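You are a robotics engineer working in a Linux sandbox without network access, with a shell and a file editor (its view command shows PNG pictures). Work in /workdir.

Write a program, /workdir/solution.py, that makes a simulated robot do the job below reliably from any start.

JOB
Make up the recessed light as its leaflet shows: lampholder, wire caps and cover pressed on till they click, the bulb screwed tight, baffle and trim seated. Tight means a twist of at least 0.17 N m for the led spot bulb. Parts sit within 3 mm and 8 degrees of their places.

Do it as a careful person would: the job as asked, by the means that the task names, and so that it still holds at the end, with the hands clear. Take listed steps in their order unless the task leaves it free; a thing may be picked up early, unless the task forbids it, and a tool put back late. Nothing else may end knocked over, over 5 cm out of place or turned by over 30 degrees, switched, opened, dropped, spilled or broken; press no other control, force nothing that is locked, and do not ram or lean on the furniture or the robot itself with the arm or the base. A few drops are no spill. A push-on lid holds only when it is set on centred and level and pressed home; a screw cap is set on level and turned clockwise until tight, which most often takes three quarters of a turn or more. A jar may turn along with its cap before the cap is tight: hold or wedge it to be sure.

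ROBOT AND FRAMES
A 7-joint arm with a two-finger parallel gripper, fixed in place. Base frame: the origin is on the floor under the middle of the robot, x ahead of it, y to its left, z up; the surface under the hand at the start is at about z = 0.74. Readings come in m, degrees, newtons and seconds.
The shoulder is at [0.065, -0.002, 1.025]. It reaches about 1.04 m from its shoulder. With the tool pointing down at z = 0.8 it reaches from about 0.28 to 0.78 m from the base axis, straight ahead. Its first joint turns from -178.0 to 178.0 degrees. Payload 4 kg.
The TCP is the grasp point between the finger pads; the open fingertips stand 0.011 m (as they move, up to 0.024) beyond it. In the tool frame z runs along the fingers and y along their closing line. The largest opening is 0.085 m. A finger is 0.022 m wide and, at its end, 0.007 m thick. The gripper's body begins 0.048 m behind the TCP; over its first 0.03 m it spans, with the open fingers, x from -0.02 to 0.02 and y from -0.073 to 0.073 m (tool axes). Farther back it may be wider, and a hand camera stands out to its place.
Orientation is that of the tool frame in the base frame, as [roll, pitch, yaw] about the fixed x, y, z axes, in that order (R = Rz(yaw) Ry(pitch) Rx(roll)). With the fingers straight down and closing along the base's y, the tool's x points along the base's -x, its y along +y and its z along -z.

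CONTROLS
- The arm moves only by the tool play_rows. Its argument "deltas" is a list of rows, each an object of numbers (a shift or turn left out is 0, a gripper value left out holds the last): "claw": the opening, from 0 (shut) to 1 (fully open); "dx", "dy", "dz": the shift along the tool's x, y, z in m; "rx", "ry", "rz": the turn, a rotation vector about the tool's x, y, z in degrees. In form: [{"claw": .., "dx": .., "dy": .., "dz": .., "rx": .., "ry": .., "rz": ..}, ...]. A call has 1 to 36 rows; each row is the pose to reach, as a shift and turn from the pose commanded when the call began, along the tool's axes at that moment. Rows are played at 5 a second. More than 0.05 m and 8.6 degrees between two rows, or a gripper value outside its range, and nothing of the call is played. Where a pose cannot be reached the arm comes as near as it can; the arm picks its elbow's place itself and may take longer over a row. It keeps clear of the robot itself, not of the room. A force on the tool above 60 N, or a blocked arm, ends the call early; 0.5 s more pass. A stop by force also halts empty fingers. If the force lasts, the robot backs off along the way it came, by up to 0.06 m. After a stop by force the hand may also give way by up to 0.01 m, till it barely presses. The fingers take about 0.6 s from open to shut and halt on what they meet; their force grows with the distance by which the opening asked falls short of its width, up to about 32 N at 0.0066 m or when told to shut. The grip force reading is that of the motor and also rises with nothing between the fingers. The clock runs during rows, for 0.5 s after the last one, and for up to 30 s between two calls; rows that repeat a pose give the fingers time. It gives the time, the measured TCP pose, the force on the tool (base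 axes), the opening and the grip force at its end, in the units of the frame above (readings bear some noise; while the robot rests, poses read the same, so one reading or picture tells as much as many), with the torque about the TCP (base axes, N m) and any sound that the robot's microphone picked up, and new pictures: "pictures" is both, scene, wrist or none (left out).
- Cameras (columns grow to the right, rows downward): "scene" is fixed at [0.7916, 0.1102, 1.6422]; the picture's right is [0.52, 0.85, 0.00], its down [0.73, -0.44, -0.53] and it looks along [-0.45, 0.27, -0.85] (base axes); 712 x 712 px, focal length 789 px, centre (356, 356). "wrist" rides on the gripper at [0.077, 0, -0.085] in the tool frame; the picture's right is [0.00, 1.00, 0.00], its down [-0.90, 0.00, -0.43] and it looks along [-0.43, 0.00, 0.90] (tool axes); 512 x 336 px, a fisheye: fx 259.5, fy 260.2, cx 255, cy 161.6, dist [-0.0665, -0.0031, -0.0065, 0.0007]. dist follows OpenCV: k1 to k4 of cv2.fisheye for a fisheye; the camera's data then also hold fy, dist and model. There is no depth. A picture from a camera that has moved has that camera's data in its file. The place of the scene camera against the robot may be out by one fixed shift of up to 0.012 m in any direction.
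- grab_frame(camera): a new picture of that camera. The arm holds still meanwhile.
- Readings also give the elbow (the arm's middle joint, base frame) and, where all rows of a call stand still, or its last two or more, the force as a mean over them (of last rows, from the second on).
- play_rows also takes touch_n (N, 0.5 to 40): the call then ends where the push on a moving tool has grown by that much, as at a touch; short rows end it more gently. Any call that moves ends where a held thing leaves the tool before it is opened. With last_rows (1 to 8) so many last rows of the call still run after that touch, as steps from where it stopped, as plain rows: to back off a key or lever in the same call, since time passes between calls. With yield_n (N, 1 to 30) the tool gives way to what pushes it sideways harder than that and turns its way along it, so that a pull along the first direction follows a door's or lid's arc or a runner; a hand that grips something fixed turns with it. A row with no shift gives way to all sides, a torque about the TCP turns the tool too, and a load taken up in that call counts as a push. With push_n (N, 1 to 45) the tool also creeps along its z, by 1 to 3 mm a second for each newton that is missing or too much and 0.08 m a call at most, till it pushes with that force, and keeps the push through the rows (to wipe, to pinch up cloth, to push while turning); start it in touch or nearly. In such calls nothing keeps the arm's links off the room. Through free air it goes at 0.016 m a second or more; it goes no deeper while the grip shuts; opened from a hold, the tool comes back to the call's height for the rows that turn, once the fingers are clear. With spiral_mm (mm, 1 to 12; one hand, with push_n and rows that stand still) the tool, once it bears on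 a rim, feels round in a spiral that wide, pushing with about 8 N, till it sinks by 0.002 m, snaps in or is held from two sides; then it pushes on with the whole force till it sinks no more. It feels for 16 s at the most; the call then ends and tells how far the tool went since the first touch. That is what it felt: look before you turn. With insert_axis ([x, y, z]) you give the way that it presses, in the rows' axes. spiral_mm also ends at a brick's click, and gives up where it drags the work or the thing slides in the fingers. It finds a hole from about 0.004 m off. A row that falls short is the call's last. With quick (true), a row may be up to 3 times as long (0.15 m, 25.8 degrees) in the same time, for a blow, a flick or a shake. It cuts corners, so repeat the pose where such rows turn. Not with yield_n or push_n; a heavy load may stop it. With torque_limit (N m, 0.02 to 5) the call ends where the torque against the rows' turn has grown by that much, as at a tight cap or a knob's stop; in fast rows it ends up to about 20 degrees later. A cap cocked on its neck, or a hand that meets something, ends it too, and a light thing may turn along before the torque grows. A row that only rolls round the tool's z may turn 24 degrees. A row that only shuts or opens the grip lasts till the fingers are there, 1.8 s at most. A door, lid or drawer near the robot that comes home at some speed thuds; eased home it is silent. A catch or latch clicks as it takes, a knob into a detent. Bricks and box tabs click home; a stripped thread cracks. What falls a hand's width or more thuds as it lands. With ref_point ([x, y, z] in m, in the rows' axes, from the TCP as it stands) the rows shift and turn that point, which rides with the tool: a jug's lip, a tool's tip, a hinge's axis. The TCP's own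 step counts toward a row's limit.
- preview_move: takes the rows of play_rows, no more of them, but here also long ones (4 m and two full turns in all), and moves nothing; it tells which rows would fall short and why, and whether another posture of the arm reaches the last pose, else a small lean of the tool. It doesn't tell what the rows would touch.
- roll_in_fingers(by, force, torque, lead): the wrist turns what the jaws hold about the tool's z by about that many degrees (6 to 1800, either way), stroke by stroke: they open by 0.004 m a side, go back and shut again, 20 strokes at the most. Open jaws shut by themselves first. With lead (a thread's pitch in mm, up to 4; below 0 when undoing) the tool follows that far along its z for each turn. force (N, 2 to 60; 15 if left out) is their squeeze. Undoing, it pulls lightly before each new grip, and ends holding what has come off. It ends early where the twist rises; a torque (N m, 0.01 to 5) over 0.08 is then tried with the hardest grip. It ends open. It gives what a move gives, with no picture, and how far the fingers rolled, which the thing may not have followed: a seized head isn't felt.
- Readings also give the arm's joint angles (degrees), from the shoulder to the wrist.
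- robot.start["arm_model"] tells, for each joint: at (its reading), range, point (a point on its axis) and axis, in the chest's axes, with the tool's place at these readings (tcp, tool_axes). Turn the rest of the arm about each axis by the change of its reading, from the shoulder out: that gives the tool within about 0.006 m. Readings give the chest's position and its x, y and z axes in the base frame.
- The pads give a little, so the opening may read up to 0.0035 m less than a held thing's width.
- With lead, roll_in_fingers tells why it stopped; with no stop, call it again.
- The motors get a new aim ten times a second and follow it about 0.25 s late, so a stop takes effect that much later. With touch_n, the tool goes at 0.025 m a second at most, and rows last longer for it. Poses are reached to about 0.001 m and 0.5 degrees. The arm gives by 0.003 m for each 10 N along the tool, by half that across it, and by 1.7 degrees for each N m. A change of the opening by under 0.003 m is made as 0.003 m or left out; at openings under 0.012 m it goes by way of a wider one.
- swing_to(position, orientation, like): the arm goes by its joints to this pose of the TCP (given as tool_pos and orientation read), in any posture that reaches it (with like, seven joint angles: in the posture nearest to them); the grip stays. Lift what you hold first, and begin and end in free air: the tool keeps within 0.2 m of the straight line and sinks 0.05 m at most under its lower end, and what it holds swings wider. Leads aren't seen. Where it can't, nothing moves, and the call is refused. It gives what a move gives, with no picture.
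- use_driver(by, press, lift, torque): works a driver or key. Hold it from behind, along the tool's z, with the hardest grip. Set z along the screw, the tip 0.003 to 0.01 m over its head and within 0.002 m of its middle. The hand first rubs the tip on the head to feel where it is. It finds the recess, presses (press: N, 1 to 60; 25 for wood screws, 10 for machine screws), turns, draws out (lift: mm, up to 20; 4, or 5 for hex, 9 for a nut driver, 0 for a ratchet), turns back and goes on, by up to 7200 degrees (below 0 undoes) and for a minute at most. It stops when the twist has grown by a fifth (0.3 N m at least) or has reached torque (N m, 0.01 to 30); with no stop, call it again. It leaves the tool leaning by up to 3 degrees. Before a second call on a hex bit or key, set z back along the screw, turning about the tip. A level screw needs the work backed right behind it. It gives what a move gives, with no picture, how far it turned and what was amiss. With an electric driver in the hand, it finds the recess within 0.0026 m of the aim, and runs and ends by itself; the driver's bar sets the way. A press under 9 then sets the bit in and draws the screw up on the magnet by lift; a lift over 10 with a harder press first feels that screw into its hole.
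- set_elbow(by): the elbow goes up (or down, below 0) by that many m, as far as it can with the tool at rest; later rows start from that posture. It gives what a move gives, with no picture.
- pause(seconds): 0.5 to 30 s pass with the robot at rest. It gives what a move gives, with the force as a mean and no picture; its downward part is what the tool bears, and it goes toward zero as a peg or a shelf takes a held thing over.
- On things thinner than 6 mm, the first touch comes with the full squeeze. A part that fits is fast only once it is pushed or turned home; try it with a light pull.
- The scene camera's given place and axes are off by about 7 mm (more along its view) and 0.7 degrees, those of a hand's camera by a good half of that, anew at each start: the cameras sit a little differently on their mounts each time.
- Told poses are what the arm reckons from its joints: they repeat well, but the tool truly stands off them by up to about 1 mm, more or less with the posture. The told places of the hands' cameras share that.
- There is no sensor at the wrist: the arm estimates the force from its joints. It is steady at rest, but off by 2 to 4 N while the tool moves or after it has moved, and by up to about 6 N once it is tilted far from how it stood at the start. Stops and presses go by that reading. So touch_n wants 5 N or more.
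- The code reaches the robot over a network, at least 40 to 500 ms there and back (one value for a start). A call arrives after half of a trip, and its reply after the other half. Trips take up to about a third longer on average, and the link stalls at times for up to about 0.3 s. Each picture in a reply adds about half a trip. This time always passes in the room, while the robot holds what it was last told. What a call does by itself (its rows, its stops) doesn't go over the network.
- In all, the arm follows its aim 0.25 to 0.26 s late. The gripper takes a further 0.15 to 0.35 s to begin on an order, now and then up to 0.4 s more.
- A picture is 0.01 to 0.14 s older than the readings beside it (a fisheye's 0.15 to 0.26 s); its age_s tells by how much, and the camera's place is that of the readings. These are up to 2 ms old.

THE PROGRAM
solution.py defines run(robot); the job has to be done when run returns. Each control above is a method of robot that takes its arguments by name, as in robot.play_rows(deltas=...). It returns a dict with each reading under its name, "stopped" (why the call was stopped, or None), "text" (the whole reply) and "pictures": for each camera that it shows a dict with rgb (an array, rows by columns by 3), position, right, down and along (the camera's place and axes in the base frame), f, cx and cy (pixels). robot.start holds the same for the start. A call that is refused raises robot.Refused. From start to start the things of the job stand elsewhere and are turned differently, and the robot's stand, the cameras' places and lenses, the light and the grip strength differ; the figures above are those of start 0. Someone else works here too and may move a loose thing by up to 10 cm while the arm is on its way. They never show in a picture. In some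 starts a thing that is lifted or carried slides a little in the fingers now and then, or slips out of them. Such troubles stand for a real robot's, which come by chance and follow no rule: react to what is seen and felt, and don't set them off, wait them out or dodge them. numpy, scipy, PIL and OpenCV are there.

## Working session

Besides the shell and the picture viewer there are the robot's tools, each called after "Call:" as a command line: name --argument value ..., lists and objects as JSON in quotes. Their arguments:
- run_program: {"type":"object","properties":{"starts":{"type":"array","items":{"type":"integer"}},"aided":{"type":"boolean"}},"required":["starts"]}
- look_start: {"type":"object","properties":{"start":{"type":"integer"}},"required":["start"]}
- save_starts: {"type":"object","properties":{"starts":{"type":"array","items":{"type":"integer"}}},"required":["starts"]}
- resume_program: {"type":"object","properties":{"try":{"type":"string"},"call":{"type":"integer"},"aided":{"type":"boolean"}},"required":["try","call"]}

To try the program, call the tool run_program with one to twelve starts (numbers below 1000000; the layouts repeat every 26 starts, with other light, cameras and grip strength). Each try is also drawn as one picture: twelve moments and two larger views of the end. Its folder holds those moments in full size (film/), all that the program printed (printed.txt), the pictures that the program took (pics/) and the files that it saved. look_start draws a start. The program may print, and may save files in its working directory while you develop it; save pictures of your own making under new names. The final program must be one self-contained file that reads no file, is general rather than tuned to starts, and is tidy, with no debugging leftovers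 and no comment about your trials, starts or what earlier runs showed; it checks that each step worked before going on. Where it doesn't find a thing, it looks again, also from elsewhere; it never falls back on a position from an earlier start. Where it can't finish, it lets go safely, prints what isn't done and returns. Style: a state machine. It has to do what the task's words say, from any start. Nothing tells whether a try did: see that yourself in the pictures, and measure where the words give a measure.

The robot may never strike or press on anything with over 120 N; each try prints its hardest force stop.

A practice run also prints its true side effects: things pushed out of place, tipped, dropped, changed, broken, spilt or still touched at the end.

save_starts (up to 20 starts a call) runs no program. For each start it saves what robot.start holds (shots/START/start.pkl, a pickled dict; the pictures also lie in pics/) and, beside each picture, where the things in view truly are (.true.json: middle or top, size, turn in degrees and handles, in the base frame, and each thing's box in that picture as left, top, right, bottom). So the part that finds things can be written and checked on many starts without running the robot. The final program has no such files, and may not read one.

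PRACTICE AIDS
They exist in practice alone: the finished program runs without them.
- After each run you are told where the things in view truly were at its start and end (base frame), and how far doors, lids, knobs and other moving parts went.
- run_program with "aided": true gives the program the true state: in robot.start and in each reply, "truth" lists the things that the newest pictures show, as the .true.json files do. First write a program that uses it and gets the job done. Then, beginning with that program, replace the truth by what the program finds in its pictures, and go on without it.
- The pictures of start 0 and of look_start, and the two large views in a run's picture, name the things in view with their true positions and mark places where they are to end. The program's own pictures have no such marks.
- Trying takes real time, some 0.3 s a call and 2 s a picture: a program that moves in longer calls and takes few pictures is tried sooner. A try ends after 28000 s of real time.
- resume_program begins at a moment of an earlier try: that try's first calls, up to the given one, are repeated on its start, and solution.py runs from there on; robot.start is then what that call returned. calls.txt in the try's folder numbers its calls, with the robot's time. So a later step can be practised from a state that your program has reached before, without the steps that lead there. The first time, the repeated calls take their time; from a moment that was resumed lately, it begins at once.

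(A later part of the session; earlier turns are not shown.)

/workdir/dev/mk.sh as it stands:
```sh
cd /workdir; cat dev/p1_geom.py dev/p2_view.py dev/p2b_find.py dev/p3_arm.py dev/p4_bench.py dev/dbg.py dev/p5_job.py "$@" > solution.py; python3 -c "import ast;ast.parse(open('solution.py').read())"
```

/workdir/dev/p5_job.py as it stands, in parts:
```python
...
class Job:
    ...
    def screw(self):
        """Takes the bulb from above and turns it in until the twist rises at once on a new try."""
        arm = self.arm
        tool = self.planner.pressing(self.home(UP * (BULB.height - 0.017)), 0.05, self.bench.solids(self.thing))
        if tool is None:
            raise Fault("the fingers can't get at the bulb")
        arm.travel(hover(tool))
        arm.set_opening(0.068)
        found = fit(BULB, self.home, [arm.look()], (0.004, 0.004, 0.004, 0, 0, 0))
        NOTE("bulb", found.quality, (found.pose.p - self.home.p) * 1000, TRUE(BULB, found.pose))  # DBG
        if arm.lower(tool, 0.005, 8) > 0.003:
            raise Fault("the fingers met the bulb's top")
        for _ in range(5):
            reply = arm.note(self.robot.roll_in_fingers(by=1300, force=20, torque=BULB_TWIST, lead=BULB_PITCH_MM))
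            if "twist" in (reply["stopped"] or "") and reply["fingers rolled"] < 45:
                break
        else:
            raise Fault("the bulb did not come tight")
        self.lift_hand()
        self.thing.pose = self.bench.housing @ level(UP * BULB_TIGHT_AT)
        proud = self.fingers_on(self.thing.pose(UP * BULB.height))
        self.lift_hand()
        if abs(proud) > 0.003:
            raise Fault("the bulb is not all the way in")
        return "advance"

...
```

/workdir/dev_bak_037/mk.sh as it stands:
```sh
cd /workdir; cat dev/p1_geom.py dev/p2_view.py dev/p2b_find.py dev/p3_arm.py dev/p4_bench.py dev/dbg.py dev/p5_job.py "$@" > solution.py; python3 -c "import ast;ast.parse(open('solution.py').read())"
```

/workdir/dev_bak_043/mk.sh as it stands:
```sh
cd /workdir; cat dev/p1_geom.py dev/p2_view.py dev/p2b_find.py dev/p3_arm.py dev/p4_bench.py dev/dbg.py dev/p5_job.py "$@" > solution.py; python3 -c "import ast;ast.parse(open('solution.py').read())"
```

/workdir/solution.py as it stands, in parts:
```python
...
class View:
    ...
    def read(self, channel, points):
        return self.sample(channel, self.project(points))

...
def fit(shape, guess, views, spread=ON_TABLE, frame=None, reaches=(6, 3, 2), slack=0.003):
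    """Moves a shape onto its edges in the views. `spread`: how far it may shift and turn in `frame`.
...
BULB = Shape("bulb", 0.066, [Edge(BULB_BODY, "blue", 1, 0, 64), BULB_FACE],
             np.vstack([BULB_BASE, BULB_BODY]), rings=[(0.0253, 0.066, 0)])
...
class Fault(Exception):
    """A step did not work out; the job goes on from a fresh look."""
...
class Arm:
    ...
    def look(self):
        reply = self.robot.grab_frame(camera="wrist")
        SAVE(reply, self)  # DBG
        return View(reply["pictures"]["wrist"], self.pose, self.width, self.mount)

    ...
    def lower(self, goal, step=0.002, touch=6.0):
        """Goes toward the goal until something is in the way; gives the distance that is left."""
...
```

View /tmp/m.png

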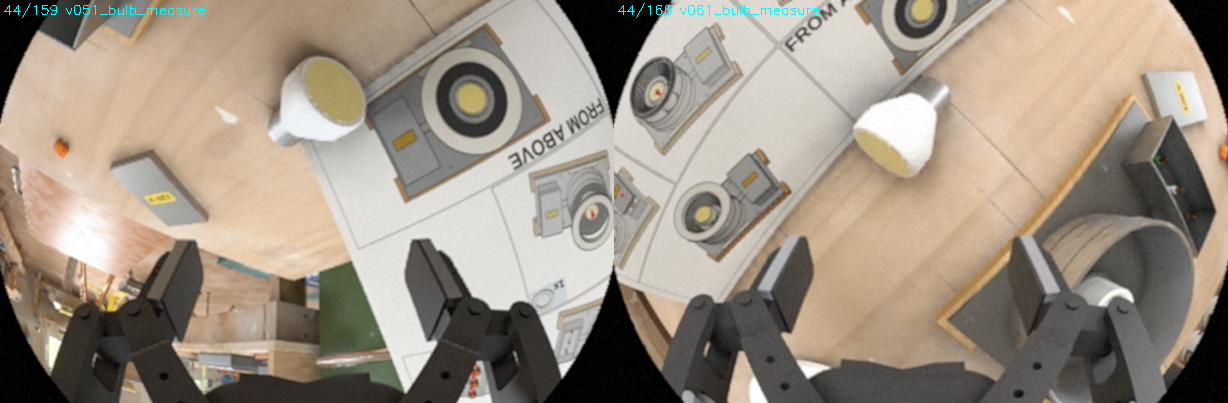

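```bash
cd /workdir; python3 - <<'E'
p='dev/p5_job.py'; s=open(p).read()
old=s[s.index("        found = fit(BULB, self.home, [arm.look()]"):s.index("        if arm.lower(tool, 0.005, 8) > 0.003:\n            raise Fault(\"the fingers met the bulb's top\")")]
s=s.replace(old,"")
open(p,'w').write(s)
E
sh dev/mk.sh; tail -3 solution.py
```

```text
def run(robot):
    Job(robot).run()
```

Call:
run_program --starts '[162,179,167,168,169,170,171,172,173,174,175,176]' --aided true

```text
start 162: the program ran to its end; ended at 1124 s after 466 calls; force stops 0; side effects: none; picture: runs/045_start162/film.png
truly, at the start (base frame, m): light baffle middle [0.32, 0.488, 0.758], turned 178.0 degrees; light trim ring middle [0.554, 0.627, 0.749], turned -166.0 degrees; porcelain lampholder middle [0.569, 0.266, 0.759], turned -13.0 degrees; led spot bulb middle [0.284, 0.029, 0.76], turned 85.0 degrees; push-on wire cap middle [0.404, 0.204, 0.747], turned 41.0 degrees; push-on wire cap middle [0.283, 0.346, 0.747], turned -7.0 degrees; push-on wire cap middle [0.561, 0.371, 0.747], turned -59.0 degrees; splice cover middle [0.501, 0.094, 0.745], turned -28.0 degrees
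truly, at the end (base frame, m): light baffle middle [0.469, 0.389, 0.826], turned 177.0 degrees; light trim ring middle [0.469, 0.389, 0.846], turned 148.0 degrees; porcelain lampholder middle [0.47, 0.39, 0.781], turned 1.0 degrees; led spot bulb middle [0.47, 0.39, 0.812], turned -143.0 degrees; splice cover middle [0.47, 0.272, 0.799], turned -90.0 degrees; recessed light leaflet middle [0.771, 0.413, 0.873], turned -93.0 degrees
bulb/insert t181: spiral 6.5887
cap/pick t328: moved? 0.0000
The light is made up.

start 179: the program ran to its end; ended at 939 s after 423 calls; force stops 0; side effects: none; picture: runs/045_start179/film.png
truly, at the start (base frame, m): light baffle middle [0.394, 0.471, 0.758], turned 178.0 degrees; light trim ring middle [0.557, 0.435, 0.749], turned 87.0 degrees; porcelain lampholder middle [0.618, 0.121, 0.759], turned 24.0 degrees; led spot bulb middle [0.59, -0.12, 0.76], turned -160.0 degrees; push-on wire cap middle [0.616, 0.184, 0.747], turned -145.0 degrees; push-on wire cap middle [0.45, -0.075, 0.747], turned 102.0 degrees; push-on wire cap middle [0.402, 0.028, 0.747], turned 107.0 degrees; splice cover middle [0.573, -0.022, 0.745], turned -84.0 degrees; recessed light leaflet middle [0.773, 0.18, 0.873], turned -93.0 degrees
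truly, at the end (base frame, m): light baffle middle [0.52, 0.24, 0.826], turned 179.0 degrees; light trim ring middle [0.52, 0.24, 0.846], turned 89.0 degrees; porcelain lampholder middle [0.52, 0.24, 0.781], turned 23.0 degrees; led spot bulb middle [0.52, 0.24, 0.812], turned -57.0 degrees; splice cover middle [0.52, 0.122, 0.799], turned -90.0 degrees; recessed light leaflet middle [0.773, 0.18, 0.873], turned -93.0 degrees
cap/pick t418: FAULT the fingers did not take the wire cap
cap/locate t425: not where it was 1.0000 [ 0.4601 -0.      0.7495] true-est [-58.1  28.   -2.5] tilt 90/0.0 dyaw 107
cap/examine t442: examined 1.0000 [ 0.3269 -0.0219  0.0089] true-est [ 0.2 -0.2  0.1] tilt 0/1.0 dyaw -73
The light is made up.

start 167: the program ran to its end; ended at 934 s after 395 calls; force stops 0; side effects: none; picture: runs/045_start167/film.png
truly, at the start (base frame, m): light baffle middle [0.188, 0.464, 0.758], turned 10.0 degrees; light trim ring middle [0.291, 0.681, 0.749], turned -41.0 degrees; porcelain lampholder middle [0.621, 0.36, 0.759], turned 60.0 degrees; led spot bulb middle [0.423, 0.191, 0.76], turned 128.0 degrees; push-on wire cap middle [0.566, 0.498, 0.747], turned 40.0 degrees; push-on wire cap middle [0.47, 0.611, 0.747], turned 111.0 degrees; push-on wire cap middle [0.423, 0.271, 0.747], turned -64.0 degrees; splice cover middle [0.734, 0.287, 0.745], turned -42.0 degrees
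truly, at the end (base frame, m): light baffle middle [0.41, 0.467, 0.826], turned -19.0 degrees; light trim ring middle [0.409, 0.467, 0.846], turned -86.0 degrees; porcelain lampholder middle [0.41, 0.467, 0.781], turned 60.0 degrees; led spot bulb middle [0.41, 0.467, 0.812], turned 168.0 degrees; splice cover middle [0.494, 0.383, 0.799], turned -45.0 degrees; recessed light leaflet middle [0.576, 0.705, 0.873], turned -47.0 degrees
The light is made up.

start 168: the program ran to its end; ended at 1068 s after 498 calls; force stops 0; side effects: none; picture: runs/045_start168/film.png
truly, at the start (base frame, m): light baffle middle [0.176, 0.56, 0.758], turned 68.0 degrees; light trim ring middle [0.309, 0.705, 0.749], turned 46.0 degrees; porcelain lampholder middle [0.526, 0.071, 0.759], turned -79.0 degrees; led spot bulb middle [0.371, 0.358, 0.76], turned 129.0 degrees; push-on wire cap middle [0.563, 0.444, 0.747], turned 109.0 degrees; push-on wire cap middle [0.396, 0.281, 0.747], turned 33.0 degrees; push-on wire cap middle [0.679, 0.18, 0.747], turned 78.0 degrees; splice cover middle [0.747, 0.39, 0.745], turned 9.0 degrees
truly, at the end (base frame, m): light baffle middle [0.411, 0.466, 0.826], turned 22.0 degrees; light trim ring middle [0.411, 0.467, 0.846], turned 61.0 degrees; porcelain lampholder middle [0.41, 0.467, 0.781], turned -5.0 degrees; led spot bulb middle [0.41, 0.467, 0.812], turned -73.0 degrees; splice cover middle [0.494, 0.383, 0.799], turned -45.0 degrees; recessed light leaflet middle [0.61, 0.684, 0.873], turned -43.0 degrees
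bulb/carry t119: FAULT the arm found no way to a pose
cap/pick t562: FAULT the fingers met something beside the wire cap
The light is made up.

start 169: the program ran to its end; ended at 928 s after 423 calls; force stops 0; side effects: none; picture: runs/045_start169/film.png
truly, at the start (base frame, m): light baffle middle [0.072, 0.656, 0.758], turned -165.0 degrees; light trim ring middle [0.235, 0.804, 0.749], turned -162.0 degrees; porcelain lampholder middle [0.213, 0.589, 0.759], turned 153.0 degrees; led spot bulb middle [0.237, 0.469, 0.76], turned 14.0 degrees; push-on wire cap middle [0.43, 0.252, 0.747], turned -159.0 degrees; push-on wire cap middle [0.521, 0.47, 0.747], turned 29.0 degrees; push-on wire cap middle [0.331, 0.483, 0.747], turned 18.0 degrees; splice cover middle [0.458, 0.379, 0.745], turned -76.0 degrees
truly, at the end (base frame, m): light baffle middle [0.339, 0.608, 0.826], turned -169.0 degrees; light trim ring middle [0.339, 0.607, 0.846], turned -164.0 degrees; porcelain lampholder middle [0.34, 0.608, 0.781], turned 120.0 degrees; led spot bulb middle [0.34, 0.608, 0.812], turned -27.0 degrees; splice cover middle [0.423, 0.525, 0.799], turned -45.0 degrees; recessed light leaflet middle [0.646, 0.749, 0.873], turned -47.0 degrees
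The light is made up.

start 170: the program ran to its end; ended at 982 s after 402 calls; force stops 0; side effects: none; picture: runs/045_start170/film.png
truly, at the start (base frame, m): light baffle middle [0.071, 0.52, 0.758], turned -9.0 degrees; light trim ring middle [0.202, 0.666, 0.749], turned -131.0 degrees; porcelain lampholder middle [0.186, 0.446, 0.759], turned 57.0 degrees; led spot bulb middle [0.256, 0.332, 0.76], turned -112.0 degrees; push-on wire cap middle [0.601, 0.386, 0.747], turned -4.0 degrees; push-on wire cap middle [0.468, 0.473, 0.747], turned -168.0 degrees; push-on wire cap middle [0.449, 0.124, 0.747], turned -5.0 degrees; splice cover middle [0.452, 0.33, 0.745], turned -100.0 degrees
truly, at the end (base frame, m): light baffle middle [0.305, 0.502, 0.826], turned -54.0 degrees; light trim ring middle [0.306, 0.502, 0.846], turned -116.0 degrees; porcelain lampholder middle [0.304, 0.502, 0.781], turned 57.0 degrees; led spot bulb middle [0.304, 0.502, 0.812], turned -44.0 degrees; splice cover middle [0.387, 0.419, 0.799], turned -45.0 degrees; recessed light leaflet middle [0.543, 0.655, 0.873], turned -40.0 degrees
cap/pick t325: moved? 0.0000
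cap/locate t336: not where it was 0.6667 [0.4678 0.4721 0.747 ] true-est [ 99.2 -11.1   0. ] tilt 89/90.0 dyaw -116
cover/carry t744: FAULT the cover slipped out of the fingers
cover/examine t757: examined 0.9549 [ 0.2281 -0.0144  0.0058] true-est [-0.1  1.6 -0.8] tilt 0/1.5 dyaw 90
The light is made up.

start 171: the program ran to its end; ended at 1046 s after 430 calls; force stops 1, the hardest at 60 N; side effects: none; picture: runs/045_start171/film.png
truly, at the start (base frame, m): light baffle middle [0.422, 0.153, 0.758], turned 59.0 degrees; light trim ring middle [0.625, 0.143, 0.749], turned -14.0 degrees; porcelain lampholder middle [0.467, -0.288, 0.759], turned -174.0 degrees; led spot bulb middle [0.43, -0.114, 0.76], turned -101.0 degrees; push-on wire cap middle [0.445, -0.48, 0.747], turned -103.0 degrees; push-on wire cap middle [0.587, -0.428, 0.747], turned -137.0 degrees; splice cover middle [0.57, -0.329, 0.745], turned 169.0 degrees
truly, at the end (base frame, m): light baffle middle [0.57, -0.11, 0.826], turned -7.0 degrees; light trim ring middle [0.57, -0.11, 0.846], turned -43.0 degrees; porcelain lampholder middle [0.57, -0.11, 0.781], turned -129.0 degrees; led spot bulb middle [0.57, -0.11, 0.812], turned -148.0 degrees; splice cover middle [0.57, -0.228, 0.799], turned 90.0 degrees; recessed light leaflet middle [0.867, -0.04, 0.873], turned -91.0 degrees
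The light is made up.

start 172: the program ran to its end; ended at 888 s after 400 calls; force stops 0; side effects: none; picture: runs/045_start172/film.png
truly, at the start (base frame, m): light baffle middle [0.251, 0.439, 0.758], turned -95.0 degrees; light trim ring middle [0.348, 0.613, 0.749], turned -44.0 degrees; porcelain lampholder middle [0.341, 0.264, 0.759], turned -75.0 degrees; led spot bulb middle [0.494, 0.231, 0.76], turned -162.0 degrees; push-on wire cap middle [0.563, 0.074, 0.747], turned 53.0 degrees; push-on wire cap middle [0.485, 0.104, 0.747], turned 22.0 degrees; push-on wire cap middle [0.637, 0.434, 0.747], turned -157.0 degrees; splice cover middle [0.757, 0.241, 0.745], turned 159.0 degrees
truly, at the end (base frame, m): light baffle middle [0.446, 0.432, 0.826], turned -125.0 degrees; light trim ring middle [0.446, 0.431, 0.846], turned -45.0 degrees; porcelain lampholder middle [0.445, 0.431, 0.781], turned -105.0 degrees; led spot bulb middle [0.445, 0.431, 0.812], turned -74.0 degrees; splice cover middle [0.529, 0.348, 0.799], turned 135.0 degrees; recessed light leaflet middle [0.715, 0.579, 0.873], turned -47.0 degrees
The light is made up.

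start 173: the program ran to its end; ended at 950 s after 412 calls; force stops 0; side effects: none; picture: runs/045_start173/film.png
truly, at the start (base frame, m): light baffle middle [0.14, 0.523, 0.758], turned -68.0 degrees; light trim ring middle [0.266, 0.661, 0.749], turned 142.0 degrees; porcelain lampholder middle [0.544, 0.464, 0.759], turned 39.0 degrees; led spot bulb middle [0.26, 0.35, 0.76], turned -126.0 degrees; push-on wire cap middle [0.343, 0.277, 0.747], turned -153.0 degrees; push-on wire cap middle [0.591, 0.357, 0.747], turned -109.0 degrees; push-on wire cap middle [0.366, 0.245, 0.747], turned -149.0 degrees; splice cover middle [0.614, 0.258, 0.745], turned -127.0 degrees
truly, at the end (base frame, m): light baffle middle [0.375, 0.431, 0.826], turned -122.0 degrees; light trim ring middle [0.375, 0.43, 0.846], turned 83.0 degrees; porcelain lampholder middle [0.375, 0.431, 0.781], turned 84.0 degrees; led spot bulb middle [0.375, 0.431, 0.812], turned 168.0 degrees; splice cover middle [0.458, 0.348, 0.799], turned 135.0 degrees; recessed light leaflet middle [0.623, 0.605, 0.873], turned -42.0 degrees
cover/insert t742: spiral 8.5000
cover/insert t758: spiral 3.1963
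The light is made up.

start 174: the program ran to its end; ended at 1186 s after 578 calls; force stops 0; side effects: none; picture: runs/045_start174/film.png
truly, at the start (base frame, m): light baffle middle [0.154, 0.557, 0.758], turned -46.0 degrees; light trim ring middle [0.27, 0.773, 0.749], turned 41.0 degrees; porcelain lampholder middle [0.589, 0.356, 0.759], turned 177.0 degrees; led spot bulb middle [0.507, 0.123, 0.76], turned -15.0 degrees; push-on wire cap middle [0.32, 0.369, 0.747], turned 49.0 degrees; push-on wire cap middle [0.69, 0.316, 0.747], turned 98.0 degrees; push-on wire cap middle [0.582, 0.211, 0.747], turned -127.0 degrees; splice cover middle [0.501, 0.285, 0.745], turned -30.0 degrees
truly, at the end (base frame, m): light baffle middle [0.374, 0.501, 0.826], turned -76.0 degrees; light trim ring middle [0.374, 0.502, 0.846], turned -20.0 degrees; porcelain lampholder middle [0.375, 0.502, 0.781], turned -78.0 degrees; led spot bulb middle [0.375, 0.502, 0.812], turned -58.0 degrees; splice cover middle [0.458, 0.419, 0.799], turned -45.0 degrees; recessed light leaflet middle [0.573, 0.637, 0.873], turned -44.0 degrees
lampholder/carry t58: FAULT the lampholder has turned too far in the fingers
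lampholder/carry t78: FAULT the lampholder could not be brought to its place
cap/locate t329: not where it was 1.0000 [0.3193 0.368  0.747 ] true-est [-29.3  94.    0. ] tilt 90/90.0 dyaw 160
cap/locate t332: not where it was 1.0000 [0.2986 0.4314 0.747 ] true-est [-11.6  33.6   0. ] tilt 90/90.0 dyaw 75
cap/pick t343: moved? 0.0833
cap/carry t557: FAULT a move was stopped: stopped in row 4: the held thing left the tool; the commanded pose is now the measured one
cap/examine t570: examined 0.9931 [ 0.3502 -0.0849  0.0093] true-est [-0.9  0.6 -0.3] tilt 180/1.0 dyaw -163
cap/press t888: FAULT the wire cap did not click home
cap/examine t907: examined 0.9583 [ 0.1184 -0.0003  0.0474] true-est [-0.7 -0.1  1.6] tilt 0/175.9 dyaw 62
cap/press t945: FAULT the wire cap did not click home
cap/examine t955: examined 0.9514 [ 0.1178 -0.0006  0.0494] true-est [-0.1 -0.3 -0.4] tilt 0/1.8 dyaw -94
The light is made up.

start 175: the program ran to its end; ended at 799 s after 377 calls; force stops 0; side effects: none; picture: runs/045_start175/film.png
truly, at the start (base frame, m): light baffle middle [0.304, 0.304, 0.758], turned -56.0 degrees; light trim ring middle [0.388, 0.469, 0.749], turned -51.0 degrees; porcelain lampholder middle [0.536, 0.415, 0.759], turned 124.0 degrees; led spot bulb middle [0.692, 0.28, 0.76], turned 32.0 degrees; push-on wire cap middle [0.78, 0.165, 0.747], turned 18.0 degrees; push-on wire cap middle [0.577, 0.088, 0.747], turned 7.0 degrees; push-on wire cap middle [0.546, 0.046, 0.747], turned -11.0 degrees; splice cover middle [0.466, 0.134, 0.745], turned -109.0 degrees
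truly, at the end (base frame, m): light baffle middle [0.482, 0.325, 0.826], turned -88.0 degrees; light trim ring middle [0.482, 0.326, 0.846], turned -50.0 degrees; porcelain lampholder middle [0.481, 0.325, 0.781], turned 123.0 degrees; led spot bulb middle [0.481, 0.325, 0.812], turned 33.0 degrees; splice cover middle [0.564, 0.242, 0.799], turned -45.0 degrees; recessed light leaflet middle [0.731, 0.483, 0.873], turned -37.0 degrees
cover/insert t635: spiral 8.0012
The light is made up.

start 176: the program ran to its end; ended at 893 s after 412 calls; force stops 0; side effects: none; picture: runs/045_start176/film.png
truly, at the start (base frame, m): light baffle middle [0.005, 0.617, 0.758], turned -53.0 degrees; light trim ring middle [0.154, 0.73, 0.749], turned 125.0 degrees; porcelain lampholder middle [0.448, 0.43, 0.759], turned -119.0 degrees; led spot bulb middle [0.488, 0.283, 0.76], turned -14.0 degrees; push-on wire cap middle [0.465, 0.197, 0.747], turned -179.0 degrees; push-on wire cap middle [0.138, 0.481, 0.747], turned -1.0 degrees; push-on wire cap middle [0.163, 0.444, 0.747], turned 174.0 degrees; splice cover middle [0.311, 0.328, 0.745], turned -91.0 degrees
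truly, at the end (base frame, m): light baffle middle [0.269, 0.538, 0.826], turned -53.0 degrees; light trim ring middle [0.27, 0.538, 0.846], turned 136.0 degrees; porcelain lampholder middle [0.269, 0.537, 0.781], turned -105.0 degrees; led spot bulb middle [0.269, 0.537, 0.812], turned -8.0 degrees; splice cover middle [0.352, 0.454, 0.799], turned -45.0 degrees; recessed light leaflet middle [0.501, 0.715, 0.873], turned -48.0 degrees
cap/carry t499: FAULT the wire cap slipped out of the fingers
cap/examine t511: examined 0.9514 [ 0.2498 -0.0455  0.0065] true-est [ 1.5 -0.2  0.5] tilt 90/92.6 dyaw -90
The light is made up.
```

```bash
cd /workdir; grep -c leant runs/045*/log.txt | cut -d: -f2 | tr '\n' ' '; echo; d=runs/045_start171; n=$(grep -n "stopped" $d/log.txt | grep -v "TOUCH\|twist\|left the tool" | cut -d: -f1); echo $n; for k in $n; do sed -n "$((k-12)),$((k+6))p" $d/log.txt | cut -c1-290; done; echo; d=runs/045_start174; n=$(grep -n "did not click" $d/log.txt | head -1 | cut -d: -f1); sed -n "$((n-38)),$((n+75))p" $d/log.txt | grep -v "## pic" | sed 's/| o:.*| force/| force/; s/| torque[^|]*//; s/| q:[^|]*//' | cut -c1-170
```

```text
0 0 0 0 0 0 0 0 0 0 0 0 
665
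t: 996.6 | p: [0.5879 -0.171 0.8636] | o: [179.9 0.0 15.1] | force: [1.9 -1.0 -0.7] | torque: [0.25 0.26 0.01] | width: 0.0226 | q: [-16.0 42.5 3.8 78.4 -2.9 59.1 35.3] | stopped in row 12: TOUCH
t: 998.2 | p: [0.588 -0.1711 0.8636] | o: [179.9 0.0 15.1] | force: [2.1 -1.2 -0.7] | torque: [0.23 0.25 0.0] | width: 0.0226 | q: [-16.0 42.5 3.8 78.4 -2.9 59.0 35.3] | stopped in row 4: TOUCH
## landed -0.1098
t: 1000.1 | p: [0.588 -0.1711 0.8634] | o: [179.8 -0.1 15.1] | force: [0.0 -0.3 5.5] | torque: [0.04 0.4 -0.01] | width: 0.0226 | q: [-16.0 42.5 3.8 78.5 -2.8 58.9 35.3]
## pushed -0.4218
t: 1001.9 | p: [0.588 -0.1711 0.8635] | o: [179.9 -0.1 15.1] | force: [1.8 -0.8 -0.8] | torque: [0.06 0.22 -0.04] | width: 0.0333 | q: [-16.0 42.5 3.7 78.5 -2.9 58.9 35.3]
t: 1003.8 | p: [0.5881 -0.171 0.9041] | o: [179.8 -0.1 15.1] | force: [1.5 -1.5 -2.1] | torque: [0.34 0.12 -0.1] | width: 0.0333 | q: [-16.0 39.8 3.8 75.5 -2.6 64.6 35.1]
t: 1004.9 | p: [0.5875 -0.1709 0.9086] | o: [179.9 -0.1 15.1] | force: [1.7 -1.2 -1.6] | torque: [0.28 0.17 -0.09] | width: 0.0333 | q: [-16.0 39.5 3.8 75.2 -2.6 65.2 35.0]
==== trim seat
t: 1006.9 | p: [0.5903 -0.0625 0.9245] | o: [180.0 0.0 -12.3] | force: [0.6 -2.7 -0.7] | torque: [0.41 0.01 -0.06] | width: 0.0333 | q: [-1.0 36.1 10.1 78.8 -6.5 65.7 -0.4]
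t: 1008.4 | p: [0.5903 -0.0624 0.9244] | o: [-180.0 0.0 -12.2] | force: [0.5 -2.7 -0.7] | torque: [0.4 -0.01 -0.06] | width: 0.0 | q: [-1.0 36.1 10.1 78.8 -6.5 65.7 -0.3]
t: 1010.9 | p: [0.5896 -0.0616 0.8869] | o: [-180.0 0.0 -12.2] | force: [-0.4 -1.7 0.8] | torque: [0.42 -0.05 -0.08] | width: 0.0 | q: [-1.1 38.4 9.7 82.0 -6.9 60.1 0.0]
t: 1012.8 | p: [0.5899 -0.0616 0.8789] | o: [-179.9 0.0 -12.2] | force: [0.5 -0.4 2.1] | torque: [0.14 0.06 0.0] | width: 0.0 | q: [-1.3 39.1 9.5 82.5 -7.1 59.0 0.2] | stops so far: 1 the hardest at 60 N | stopped in row 6: the force on the tool passed its limit at 60 N (the readings are f
t: 1014.3 | p: [0.59 -0.0615 0.8789] | o: [-179.8 -0.1 -12.2] | force: [-1.3 -0.8 8.0] | torque: [0.24 0.23 0.02] | width: 0.0 | q: [-1.4 39.0 9.5 82.6 -7.2 58.9 0.3] | stops so far: 1 the hardest at 60 N
## proud -0.1000 0
t: 1016.3 | p: [0.5905 -0.0623 0.919] | o: [-179.9 -0.1 -12.2] | force: [-0.5 -0.2 -0.6] | torque: [0.06 -0.12 -0.08] | width: 0.0 | q: [-1.2 36.4 9.8 79.3 -6.5 64.8 -0.3] | stops so far: 1 the hardest at 60 N
t: 1017.4 | p: [0.5896 -0.0622 0.9243] | o: [-179.9 0.0 -12.2] | force: [0.5 0.4 -0.8] | torque: [-0.06 0.11 0.09] | width: 0.0 | q: [-1.2 36.0 9.8 78.9 -6.4 65.5 -0.3] | stops so far: 1 the hardest at 60 N
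t: 1020.6 | p: [0.5199 -0.0983 0.9235] | o: [-179.7 0.0 -92.0] | force: [1.6 -1.1 0.5] | torque: [0.39 0.27 -0.1] | width: 0.0 | q: [7.8 30.1 30.4 93.6 -17.0 60.7 -64.4] | stops so far: 1 the hardest at 60 N
t: 1021.5 | p: [0.52 -0.0983 0.9233] | o: [-179.8 0.0 -91.9] | force: [1.6 -1.0 0.5] | torque: [0.38 0.27 -0.1] | width: 0.0 | q: [7.7 30.1 30.3 93.6 -16.9 60.7 -64.4] | stops so far: 1 the hardest at 60 N

t: 847.2 | p: [0.609 0.2695 0.8122] | force: [-0.4 0.8 0.9] | width: 0.0851 
## pre q 1.0000 [-0.1634 -0.2671  0.    ] true-est [-0.6  0.3 -0.5] tilt 0/0.0 dyaw -49
t: 848.7 | p: [0.609 0.2693 0.812] | force: [-0.4 0.8 0.8] | width: 0.0304 
t: 851.5 | p: [0.6078 0.269 0.767] | force: [-0.5 1.0 0.9] | width: 0.0304 
t: 852.7 | p: [0.6078 0.269 0.7671] | force: [-0.5 0.9 0.9] | width: 0.0141 
## grip q 0.9167 moved [-0.      0.3786 -0.486 ] 0.0000 true-est [-0.8 -0.   0.5] tilt 0/0.1 dyaw -49
==== cap carry
## way 13 0.0740
t: 856.7 | p: [0.4586 0.419 0.8283] | force: [-0.5 1.5 0.4] | width: 0.0141 
## grip q 0.9583 moved [ 0.      0.1784 -0.4395] 0.0000 true-est [-0.2 -0.2  0.3] tilt 1/0.3 dyaw -49
==== cap insert
t: 858.0 | p: [0.4581 0.4193 0.8198] | force: [-1.6 0.6 1.1] | width: 0.0141 
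t: 860.9 | p: [0.4586 0.419 0.8085] | force: [-1.0 -0.9 0.9] | width: 0.0141 | stopped in row 12: TOUCH
t: 862.5 | p: [0.4586 0.4191 0.8085] | force: [-0.5 -0.4 0.8] | width: 0.0141 | stopped in row 5: TOUCH
## landed 0.8924
t: 864.3 | p: [0.4586 0.4193 0.8083] | force: [-3.8 -3.8 13.2] | width: 0.0141 
## pushed 0.6926
t: 865.9 | p: [0.4585 0.4192 0.8085] | force: [-0.5 0.3 0.4] | width: 0.018 
t: 867.7 | p: [0.4581 0.4186 0.8453] | force: [-1.7 0.6 -0.6] | width: 0.018 
t: 868.7 | p: [0.4595 0.4194 0.8533] | force: [-0.6 0.7 -0.4] | width: 0.018 
==== cap press
t: 869.7 | p: [0.4578 0.4181 0.8685] | force: [-0.4 0.0 -0.5] | width: 0.018 
t: 870.9 | p: [0.4578 0.4182 0.8685] | force: [-0.4 0.0 -0.5] | width: 0.0 
t: 873.3 | p: [0.459 0.4189 0.8317] | force: [-1.2 1.5 0.4] | width: 0.0 
t: 875.5 | p: [0.4595 0.4183 0.8246] | force: [-1.6 0.4 0.2] | width: 0.0 | stopped in row 8: TOUCH
t: 876.9 | p: [0.4598 0.4184 0.8243] | force: [-3.7 -2.0 9.3] | width: 0.0 
## proud 0.8000 0
t: 879.6 | p: [0.4605 0.4189 0.8236] | force: [-4.8 -3.7 19.5] | width: 0.0 
## pressed 20 0
t: 882.1 | p: [0.461 0.4197 0.8223] | force: [-7.2 -5.6 32.1] | width: 0.0 
## pressed 32 0
t: 884.7 | p: [0.4611 0.4197 0.8221] | force: [-10.6 -9.2 44.6] | width: 0.0 
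## pressed 45 0
t: 886.5 | p: [0.4597 0.4188 0.8381] | force: [-0.6 0.9 -0.5] | width: 0.0 
t: 887.9 | p: [0.4602 0.4185 0.8672] | force: [-1.0 0.6 -0.3] | width: 0.0 
## !! FAULT the wire cap did not click home
==== cap recover
t: 889.3 | p: [0.4601 0.4187 0.9291] | force: [-0.4 1.2 0.5] | width: 0.0 
==== cap examine
t: 890.9 | p: [0.4601 0.4187 0.9291] | force: [-0.4 1.2 0.6] | width: 0.0851 
t: 892.5 | p: [0.4133 0.4567 0.8726] | force: [-1.7 -0.5 -0.7] | width: 0.0851 
t: 895.0 | p: [0.4582 0.4264 0.8895] | force: [0.2 0.2 0.6] | width: 0.0851 
t: 906.1 | p: [0.4673 0.415 0.8888] | force: [-2.0 0.4 -0.5] | width: 0.0851 
t: 907.1 | p: [0.4666 0.4162 0.889] | force: [-2.1 0.4 -0.9] | width: 0.0851 
## !! examined 0.9583 [ 0.1184 -0.0003  0.0474] true-est [-0.7 -0.1  1.6] tilt 0/175.9 dyaw 62
==== cap measure
## located [0.4583 0.4186 0.7969] 0.9583 true-est [-0.7 -0.1  1.6] tilt 0/175.9 dyaw 62
t: 914.4 | p: [0.4662 0.4154 0.9291] | force: [-1.5 1.3 0.3] | width: 0.0851 
t: 918.1 | p: [0.4968 0.3522 0.9301] | force: [0.2 2.1 0.9] | width: 0.0851 
t: 920.0 | p: [0.4964 0.3524 0.8048] | force: [0.4 2.8 0.9] | width: 0.0851 
## measured 0.9062 0.9896 sense [-0.08, -0.08] true-est [-0.  -0.7  1.6] tilt 0/175.9 dyaw 62
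==== cap press
t: 922.3 | p: [0.4964 0.3526 0.9309] | force: [0.0 1.9 0.0] | width: 0.0851 
t: 925.1 | p: [0.4592 0.418 0.9258] | force: [-2.0 -0.1 0.6] | width: 0.0851 
t: 926.5 | p: [0.4589 0.418 0.8685] | force: [-1.4 0.9 0.5] | width: 0.0851 
t: 928.1 | p: [0.4588 0.418 0.8685] | force: [-1.5 0.8 0.6] | width: 0.0 
t: 930.5 | p: [0.4592 0.4185 0.8313] | force: [-0.6 0.2 -0.7] | width: 0.0 
t: 932.5 | p: [0.4589 0.4186 0.8226] | force: [-1.2 -0.1 2.3] | width: 0.0 | stopped in row 7: TOUCH
t: 933.9 | p: [0.4593 0.4189 0.8225] | force: [-2.1 -1.1 7.5] | width: 0.0 
## proud -1.0000 0
t: 936.5 | p: [0.4601 0.4196 0.8227] | force: [-3.9 -3.7 19.7] | width: 0.0 
## pressed 20 0
t: 939.1 | p: [0.4601 0.4196 0.8225] | force: [-6.0 -5.6 31.4] | width: 0.0 
## pressed 32 0
t: 941.6 | p: [0.4601 0.4196 0.8223] | force: [-9.7 -9.5 45.3] | width: 0.0 
## pressed 45 0
t: 943.4 | p: [0.4591 0.4183 0.8379] | force: [0.0 0.4 -0.4] | width: 0.0 
t: 944.8 | p: [0.4599 0.4193 0.8678] | force: [-1.5 0.3 -0.7] | width: 0.0 
## !! FAULT the wire cap did not click home
==== cap recover
t: 946.2 | p: [0.4599 0.4192 0.9289] | force: [-1.1 -0.6 0.1] | width: 0.0 
==== cap examine
t: 947.8 | p: [0.4599 0.4192 0.9287] | force: [-1.1 -0.6 0.0] | width: 0.0851 
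t: 949.5 | p: [0.503 0.3801 0.8731] | force: [-0.1 0.1 0.0] | width: 0.0851 
t: 951.9 | p: [0.475 0.3219 0.8339] | force: [0.3 1.3 0.5] | width: 0.0851 
t: 955.1 | p: [0.4661 0.4169 0.8892] | force: [-1.6 -0.2 1.0] | width: 0.0851 
## !! examined 0.9514 [ 0.1178 -0.0006  0.0494] true-est [-0.1 -0.3 -0.4] tilt 0/1.8 dyaw -94
==== cap measure
## located [0.4578 0.4184 0.7799] 0.9514 true-est [-0.1 -0.3 -0.4] tilt 0/1.8 dyaw -94
t: 964.0 | p: [0.4701 0.3493 0.8253] | force: [-0.5 1.2 0.0] | width: 0.0851 
## measured 0.8542 0.9688 sense [0.08, 0.08] true-est [ 0.  -0.6 -0.4] tilt 0/1.8 dyaw -94
==== cap press
t: 966.6 | p: [0.4584 0.4192 0.8693] | force: [-0.3 -0.6 -1.1] | width: 0.0851 
t: 968.2 | p: [0.4589 0.419 0.8691] | force: [-0.6 -0.6 -1.3] | width: 0.0 
t: 970.6 | p: [0.4584 0.4184 0.8315] | force: [-1.5 0.1 0.4] | width: 0.0 
t: 972.9 | p: [0.4592 0.4178 0.8226] | force: [-1.4 -0.4 2.6] | width: 0.0 | stopped in row 8: TOUCH
t: 974.3 | p: [0.4597 0.4185 0.8222] | force: [-2.0 -0.9 8.0] | width: 0.0 
## proud -1.3000 0
t: 976.8 | p: [0.4608 0.419 0.8217] | force: [-3.8 -2.5 19.7] | width: 0.0 
## pressed 20 0
t: 979.4 | p: [0.4608 0.419 0.8215] | force: [-6.8 -5.3 32.1] | width: 0.0 | heard: snap
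## pressed 32 1
t: 981.2 | p: [0.4594 0.4172 0.8466] | force: [-1.3 0.2 -0.4] | width: 0.0 
t: 982.4 | p: [0.461 0.4188 0.8672] | force: [-1.1 1.7 -0.7] | width: 0.0 
==== cap advance
==== cover locate
t: 984.0 | p: [0.4605 0.4192 0.8668] | force: [-1.0 1.1 0.2] | width: 0.0851 
t: 986.4 | p: [0.5451 0.2469 0.8462] | force: [-1.5 1.5 0.1] | width: 0.0851 
==== cover measure
## located [0.5007 0.2847 0.74  ] 0.9583 true-est [ 0.3  0.3 -0.5] tilt 0/0.0 dyaw -90
t: 989.4 | p: [0.4836 0.186 0.8072] | force: [-0.3 0.6 -0.2] | width: 0.0851 
```

```bash
cd /workdir; grep -l "hardest" runs/0[2-4]*/log.txt; for d in runs/045* runs/037*; do echo -n "$(basename $d): "; awk '/^====/{st=$2"/"$3} /heard: snap/{match($0,/force: \[[^]]*\]/); printf "%s%s  ", st, substr($0,RSTART+7,RLENGTH-7)}' $d/log.txt | sed 's/lampholder/H/g; s/cap\//c\//g; s/cover/V/g; s/insert/i/g; s/press/p/g'; echo; done; grep -h -B14 -A4 "!! spiral" runs/045_start17[35]/log.txt | grep -v "## pic" | sed 's/| torque[^|]*//; s/| q:[^|]*//' | cut -c1-170 | head -64
```

```text
runs/028_start34/log.txt
runs/028_start40/log.txt
runs/033_start21/log.txt
runs/033_start30/log.txt
runs/045_start171/log.txt
045_start162: H/p[-1.7 -3.5 19.9]  c/p[-7.4 -7.1 32.2]  c/p[-8.6 -8.6 32.7]  c/p[-4.6 -3.0 19.3]  V/p[-4.8 -4.0 19.6]  
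045_start167: H/p[-3.6 -7.1 18.8]  c/p[-8.8 -7.8 33.3]  c/p[-9.6 -9.4 32.8]  c/p[-8.4 -6.1 31.6]  V/p[-5.0 -4.7 19.8]  
045_start168: H/p[-4.9 -5.2 20.2]  c/p[-3.7 -4.2 19.7]  c/p[-3.7 -2.8 20.9]  c/p[-6.2 -5.4 20.2]  V/p[-4.0 -4.9 20.5]  
045_start169: H/p[-2.7 -2.6 18.3]  c/p[-3.6 -3.0 19.1]  c/p[-7.1 -8.8 31.5]  c/p[-4.9 -8.6 31.5]  V/p[-4.3 -3.5 21.1]  
045_start170: H/p[-1.0 -2.0 20.4]  c/p[-2.7 -5.3 20.7]  c/p[-6.6 -8.9 32.3]  c/p[-3.3 -5.3 20.2]  V/p[-3.0 -4.7 19.5]  
045_start171: H/p[-6.5 0.1 20.4]  c/p[-5.3 1.6 20.4]  c/p[-6.0 4.0 19.8]  c/i[-3.5 2.3 11.8]  V/p[-6.9 3.6 30.8]  
045_start172: H/p[-5.4 -2.3 19.6]  c/p[-6.4 -3.8 19.8]  c/p[-5.3 -4.0 19.9]  c/p[-4.1 -3.3 20.3]  V/p[-5.9 -4.8 20.9]  
045_start173: H/p[-4.3 -10.1 31.6]  c/p[-5.6 -5.7 31.2]  c/p[-5.3 -5.5 20.4]  c/i[-1.5 -4.0 14.0]  V/p[-4.7 -3.9 19.3]  
045_start174: H/p[-4.8 -6.2 20.1]  c/p[-6.8 -7.3 33.0]  c/p[-5.9 -5.0 19.9]  c/p[-6.8 -5.3 32.1]  V/p[-5.6 -4.1 20.1]  
045_start175: H/p[-4.2 -5.8 21.2]  c/p[-8.4 -7.7 31.5]  c/p[-9.9 -6.8 31.7]  c/p[-10.1 -5.1 31.9]  V/p[-5.7 -3.0 19.0]  
045_start176: H/p[-1.4 -7.2 19.8]  c/p[-3.4 -3.7 20.6]  c/p[-3.6 -5.0 19.7]  c/p[-4.9 -7.5 31.8]  V/i[-0.8 1.5 4.8]  
045_start179: H/p[-2.7 -3.6 19.0]  c/i[-2.6 -0.3 13.5]  c/p[-9.2 -3.3 33.1]  c/p[-9.2 -2.6 32.5]  V/p[-7.3 -3.5 31.4]  
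037_start100: 
037_start101: H/p[-2.9 -3.2 20.2]  
037_start102: H/p[-3.6 -3.5 20.4]  c/p[-7.0 -3.6 31.9]  c/p[-2.9 -1.3 20.0]  c/p[-7.9 -2.5 32.3]  V/p[-5.6 -0.6 20.1]  
037_start103: H/p[-4.1 -4.3 19.5]  c/p[-3.2 -3.4 19.8]  c/p[-3.9 -3.9 19.9]  c/i[-4.4 -4.8 12.6]  V/p[-7.4 -7.0 32.4]  
037_start104: H/p[-4.1 -5.5 20.3]  c/i[-4.0 -3.7 12.2]  c/p[-3.2 -4.8 20.3]  c/p[-5.4 -6.3 31.6]  V/p[-8.3 -9.6 32.7]  
037_start105: H/p[-3.3 -5.0 19.4]  c/p[-7.4 -6.2 31.3]  c/p[-9.7 -7.9 31.5]  c/p[-5.8 -2.9 20.3]  V/p[-6.6 -3.8 20.0]  
037_start106: H/p[-4.4 -7.6 19.3]  c/p[-3.8 -5.2 19.7]  c/p[-4.7 -7.3 21.2]  c/i[-4.3 -4.9 12.6]  V/p[-9.4 -10.8 32.5]  
037_start107: H/p[-2.8 -7.7 19.8]  c/p[-9.3 -11.1 33.0]  c/p[-4.4 -5.4 20.2]  c/p[-8.6 -10.1 31.2]  V/p[-7.2 -7.4 20.6]  
037_start108: H/p[-6.3 -6.7 20.7]  c/p[-6.2 -3.9 20.0]  c/p[-7.6 -7.1 31.2]  c/i[-5.6 -4.7 13.8]  V/p[-11.5 -8.5 31.4]  
037_start109: H/p[0.4 -2.3 20.6]  c/p[-5.1 -2.8 19.5]  c/p[-10.7 -8.4 31.6]  c/p[-5.0 -2.1 19.9]  V/p[-5.6 -4.7 19.9]  
037_start110: H/p[-4.9 -2.9 19.3]  
037_start111: H/p[-5.5 -3.5 19.7]  c/p[-5.3 -2.2 20.9]  c/i[-3.7 -2.6 13.4]  c/p[-5.0 -0.9 19.6]  V/p[-10.7 -1.8 32.1]  
==== cover carry
## way 19 0.0933
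t: 735.0 | p: [0.4601 0.3472 0.8373] | o: [-179.8 -0.1 45.2] | force: [1.6 0.9 -0.1] | width: 0.06 
## grip q 0.7297 moved [-0.     -0.2542  0.4901] 0.0000 true-est [-0.5  0.3 -0.6] tilt 0/0.2 dyaw 90
==== cover insert
t: 736.8 | p: [0.4606 0.3476 0.8262] | o: [179.8 0.3 44.7] | force: [1.3 0.0 1.6] | width: 0.06 
t: 738.8 | p: [0.4607 0.3478 0.8233] | o: [-180.0 0.0 44.7] | force: [1.1 -1.9 1.0] | width: 0.06 | stopped in row 6: TOUCH
t: 740.1 | p: [0.4608 0.348 0.8232] | o: [179.9 0.0 44.7] | force: [0.5 -1.5 2.1] | width: 0.06 | stopped in row 4: TOUCH
## landed 8.5000
t: 742.1 | p: [0.461 0.3481 0.8232] | o: [-180.0 0.0 44.7] | force: [-2.1 -3.5 12.3] | width: 0.06 
## pushed 8.5000
## grip q 0.7162 moved [-0.     -0.2391  0.2777] 0.0000 true-est [-0.5  0.4 -0.5] tilt 0/0.0 dyaw 90
## !! spiral 8.5000
t: 746.9 | p: [0.4605 0.35 0.8181] | o: [179.7 0.1 44.8] | force: [1.2 -1.3 2.5] | width: 0.06 | the tool went since the first touch: [-0.0005 0.0019 -0.0053] | stopped i
## spiralled 3.4017
t: 748.6 | p: [0.4604 0.35 0.8364] | o: [179.7 0.2 44.8] | force: [0.6 -0.8 0.9] | width: 0.06 
==== cover carry
--
t: 750.1 | p: [0.4604 0.3479 0.8366] | o: [-179.9 0.2 44.8] | force: [1.8 0.2 1.1] | width: 0.06 
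## grip q 0.4865 moved [ 0.     -0.4632  0.2456] 0.0000 true-est [-0.8  0.7  1.1] tilt 5/0.2 dyaw 90
## swung q 0.8784 0.0025 4.9870
## swung q 0.8784 0.0024 4.9767
==== cover insert
t: 752.0 | p: [0.4606 0.3486 0.8269] | o: [179.7 -0.1 44.9] | force: [0.3 -1.2 2.7] | width: 0.06 
t: 754.6 | p: [0.4609 0.3481 0.818] | o: [179.8 -0.1 44.9] | force: [0.5 1.7 2.3] | width: 0.06 | stopped in row 9: TOUCH
t: 756.1 | p: [0.4609 0.348 0.8182] | o: [-179.8 -0.3 44.9] | force: [0.6 0.6 1.2] | width: 0.06 | stopped in row 4: TOUCH
## landed 3.4964
t: 758.0 | p: [0.4611 0.3483 0.8179] | o: [179.9 -0.3 44.9] | force: [-0.7 -1.3 13.5] | width: 0.06 
## pushed 3.1963
## grip q 0.5000 moved [ 0.     -0.3109  0.2036] 0.0000 true-est [-0.6  0.2  0.8] tilt 5/0.3 dyaw 90
## !! spiral 3.1963
t: 775.3 | p: [0.4591 0.3463 0.8134] | o: [-177.2 -3.3 43.4] | force: [2.6 -1.5 10.7] | width: 0.0603 | the tool went since the first touch: [-0.002 -0.0019 -0.0044]
## spiralled -1.2834
t: 777.4 | p: [0.4587 0.3463 0.8143] | o: [-177.3 -3.3 43.3] | force: [0.3 -0.7 1.8] | width: 0.0705 
t: 779.3 | p: [0.4582 0.3445 0.8533] | o: [-176.8 -2.7 41.6] | force: [0.7 -1.0 0.7] | width: 0.0705 
--
t: 628.9 | p: [0.5672 0.2433 0.8402] | o: [-179.8 9.8 44.7] | force: [1.1 -0.8 -0.5] | width: 0.0598 
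## grip q 0.6706 moved [-0.      0.0255 -0.0289] 0.0000 true-est [ 0.5 -0.8 -0.3] tilt 0/0.3 dyaw -90
## swung q 0.7253 0.0110 1.4480
## swung q 0.7253 0.0110 1.4480
==== cover insert
t: 630.6 | p: [0.568 0.2443 0.8292] | o: [179.9 10.3 45.2] | force: [0.2 -0.3 -1.1] | width: 0.0598 
t: 632.3 | p: [0.5675 0.2438 0.8262] | o: [180.0 9.9 45.2] | force: [0.6 -1.2 0.4] | width: 0.0598 | stopped in row 6: TOUCH
t: 633.5 | p: [0.5678 0.244 0.8262] | o: [180.0 9.9 45.1] | force: [1.0 -0.8 0.4] | width: 0.0598 | stopped in row 3: TOUCH
## landed 8.2938
t: 635.3 | p: [0.568 0.2439 0.8259] | o: [-179.5 10.0 45.3] | force: [-2.6 -3.4 13.4] | width: 0.0598 
## pushed 8.0012
## grip q 0.6667 moved [-0.     -0.3614 -0.3226] 0.0000 true-est [-0.3 -0.4 -0. ] tilt 0/0.5 dyaw -90
## !! spiral 8.0012
t: 640.1 | p: [0.5663 0.2456 0.8198] | o: [176.8 8.6 44.5] | force: [-0.1 -2.6 2.1] | width: 0.0598 | the tool went since the first touch: [-0.0016 0.0016 -0.0064] | stop
## spiralled 1.8543
t: 641.2 | p: [0.5663 0.2456 0.8185] | o: [176.8 8.6 44.5] | force: [0.7 -1.7 -0.7] | width: 0.0704 
t: 643.0 | p: [0.5649 0.2478 0.8636] | o: [176.8 8.5 44.5] | force: [0.4 -1.3 -1.7] | width: 0.0704 
```

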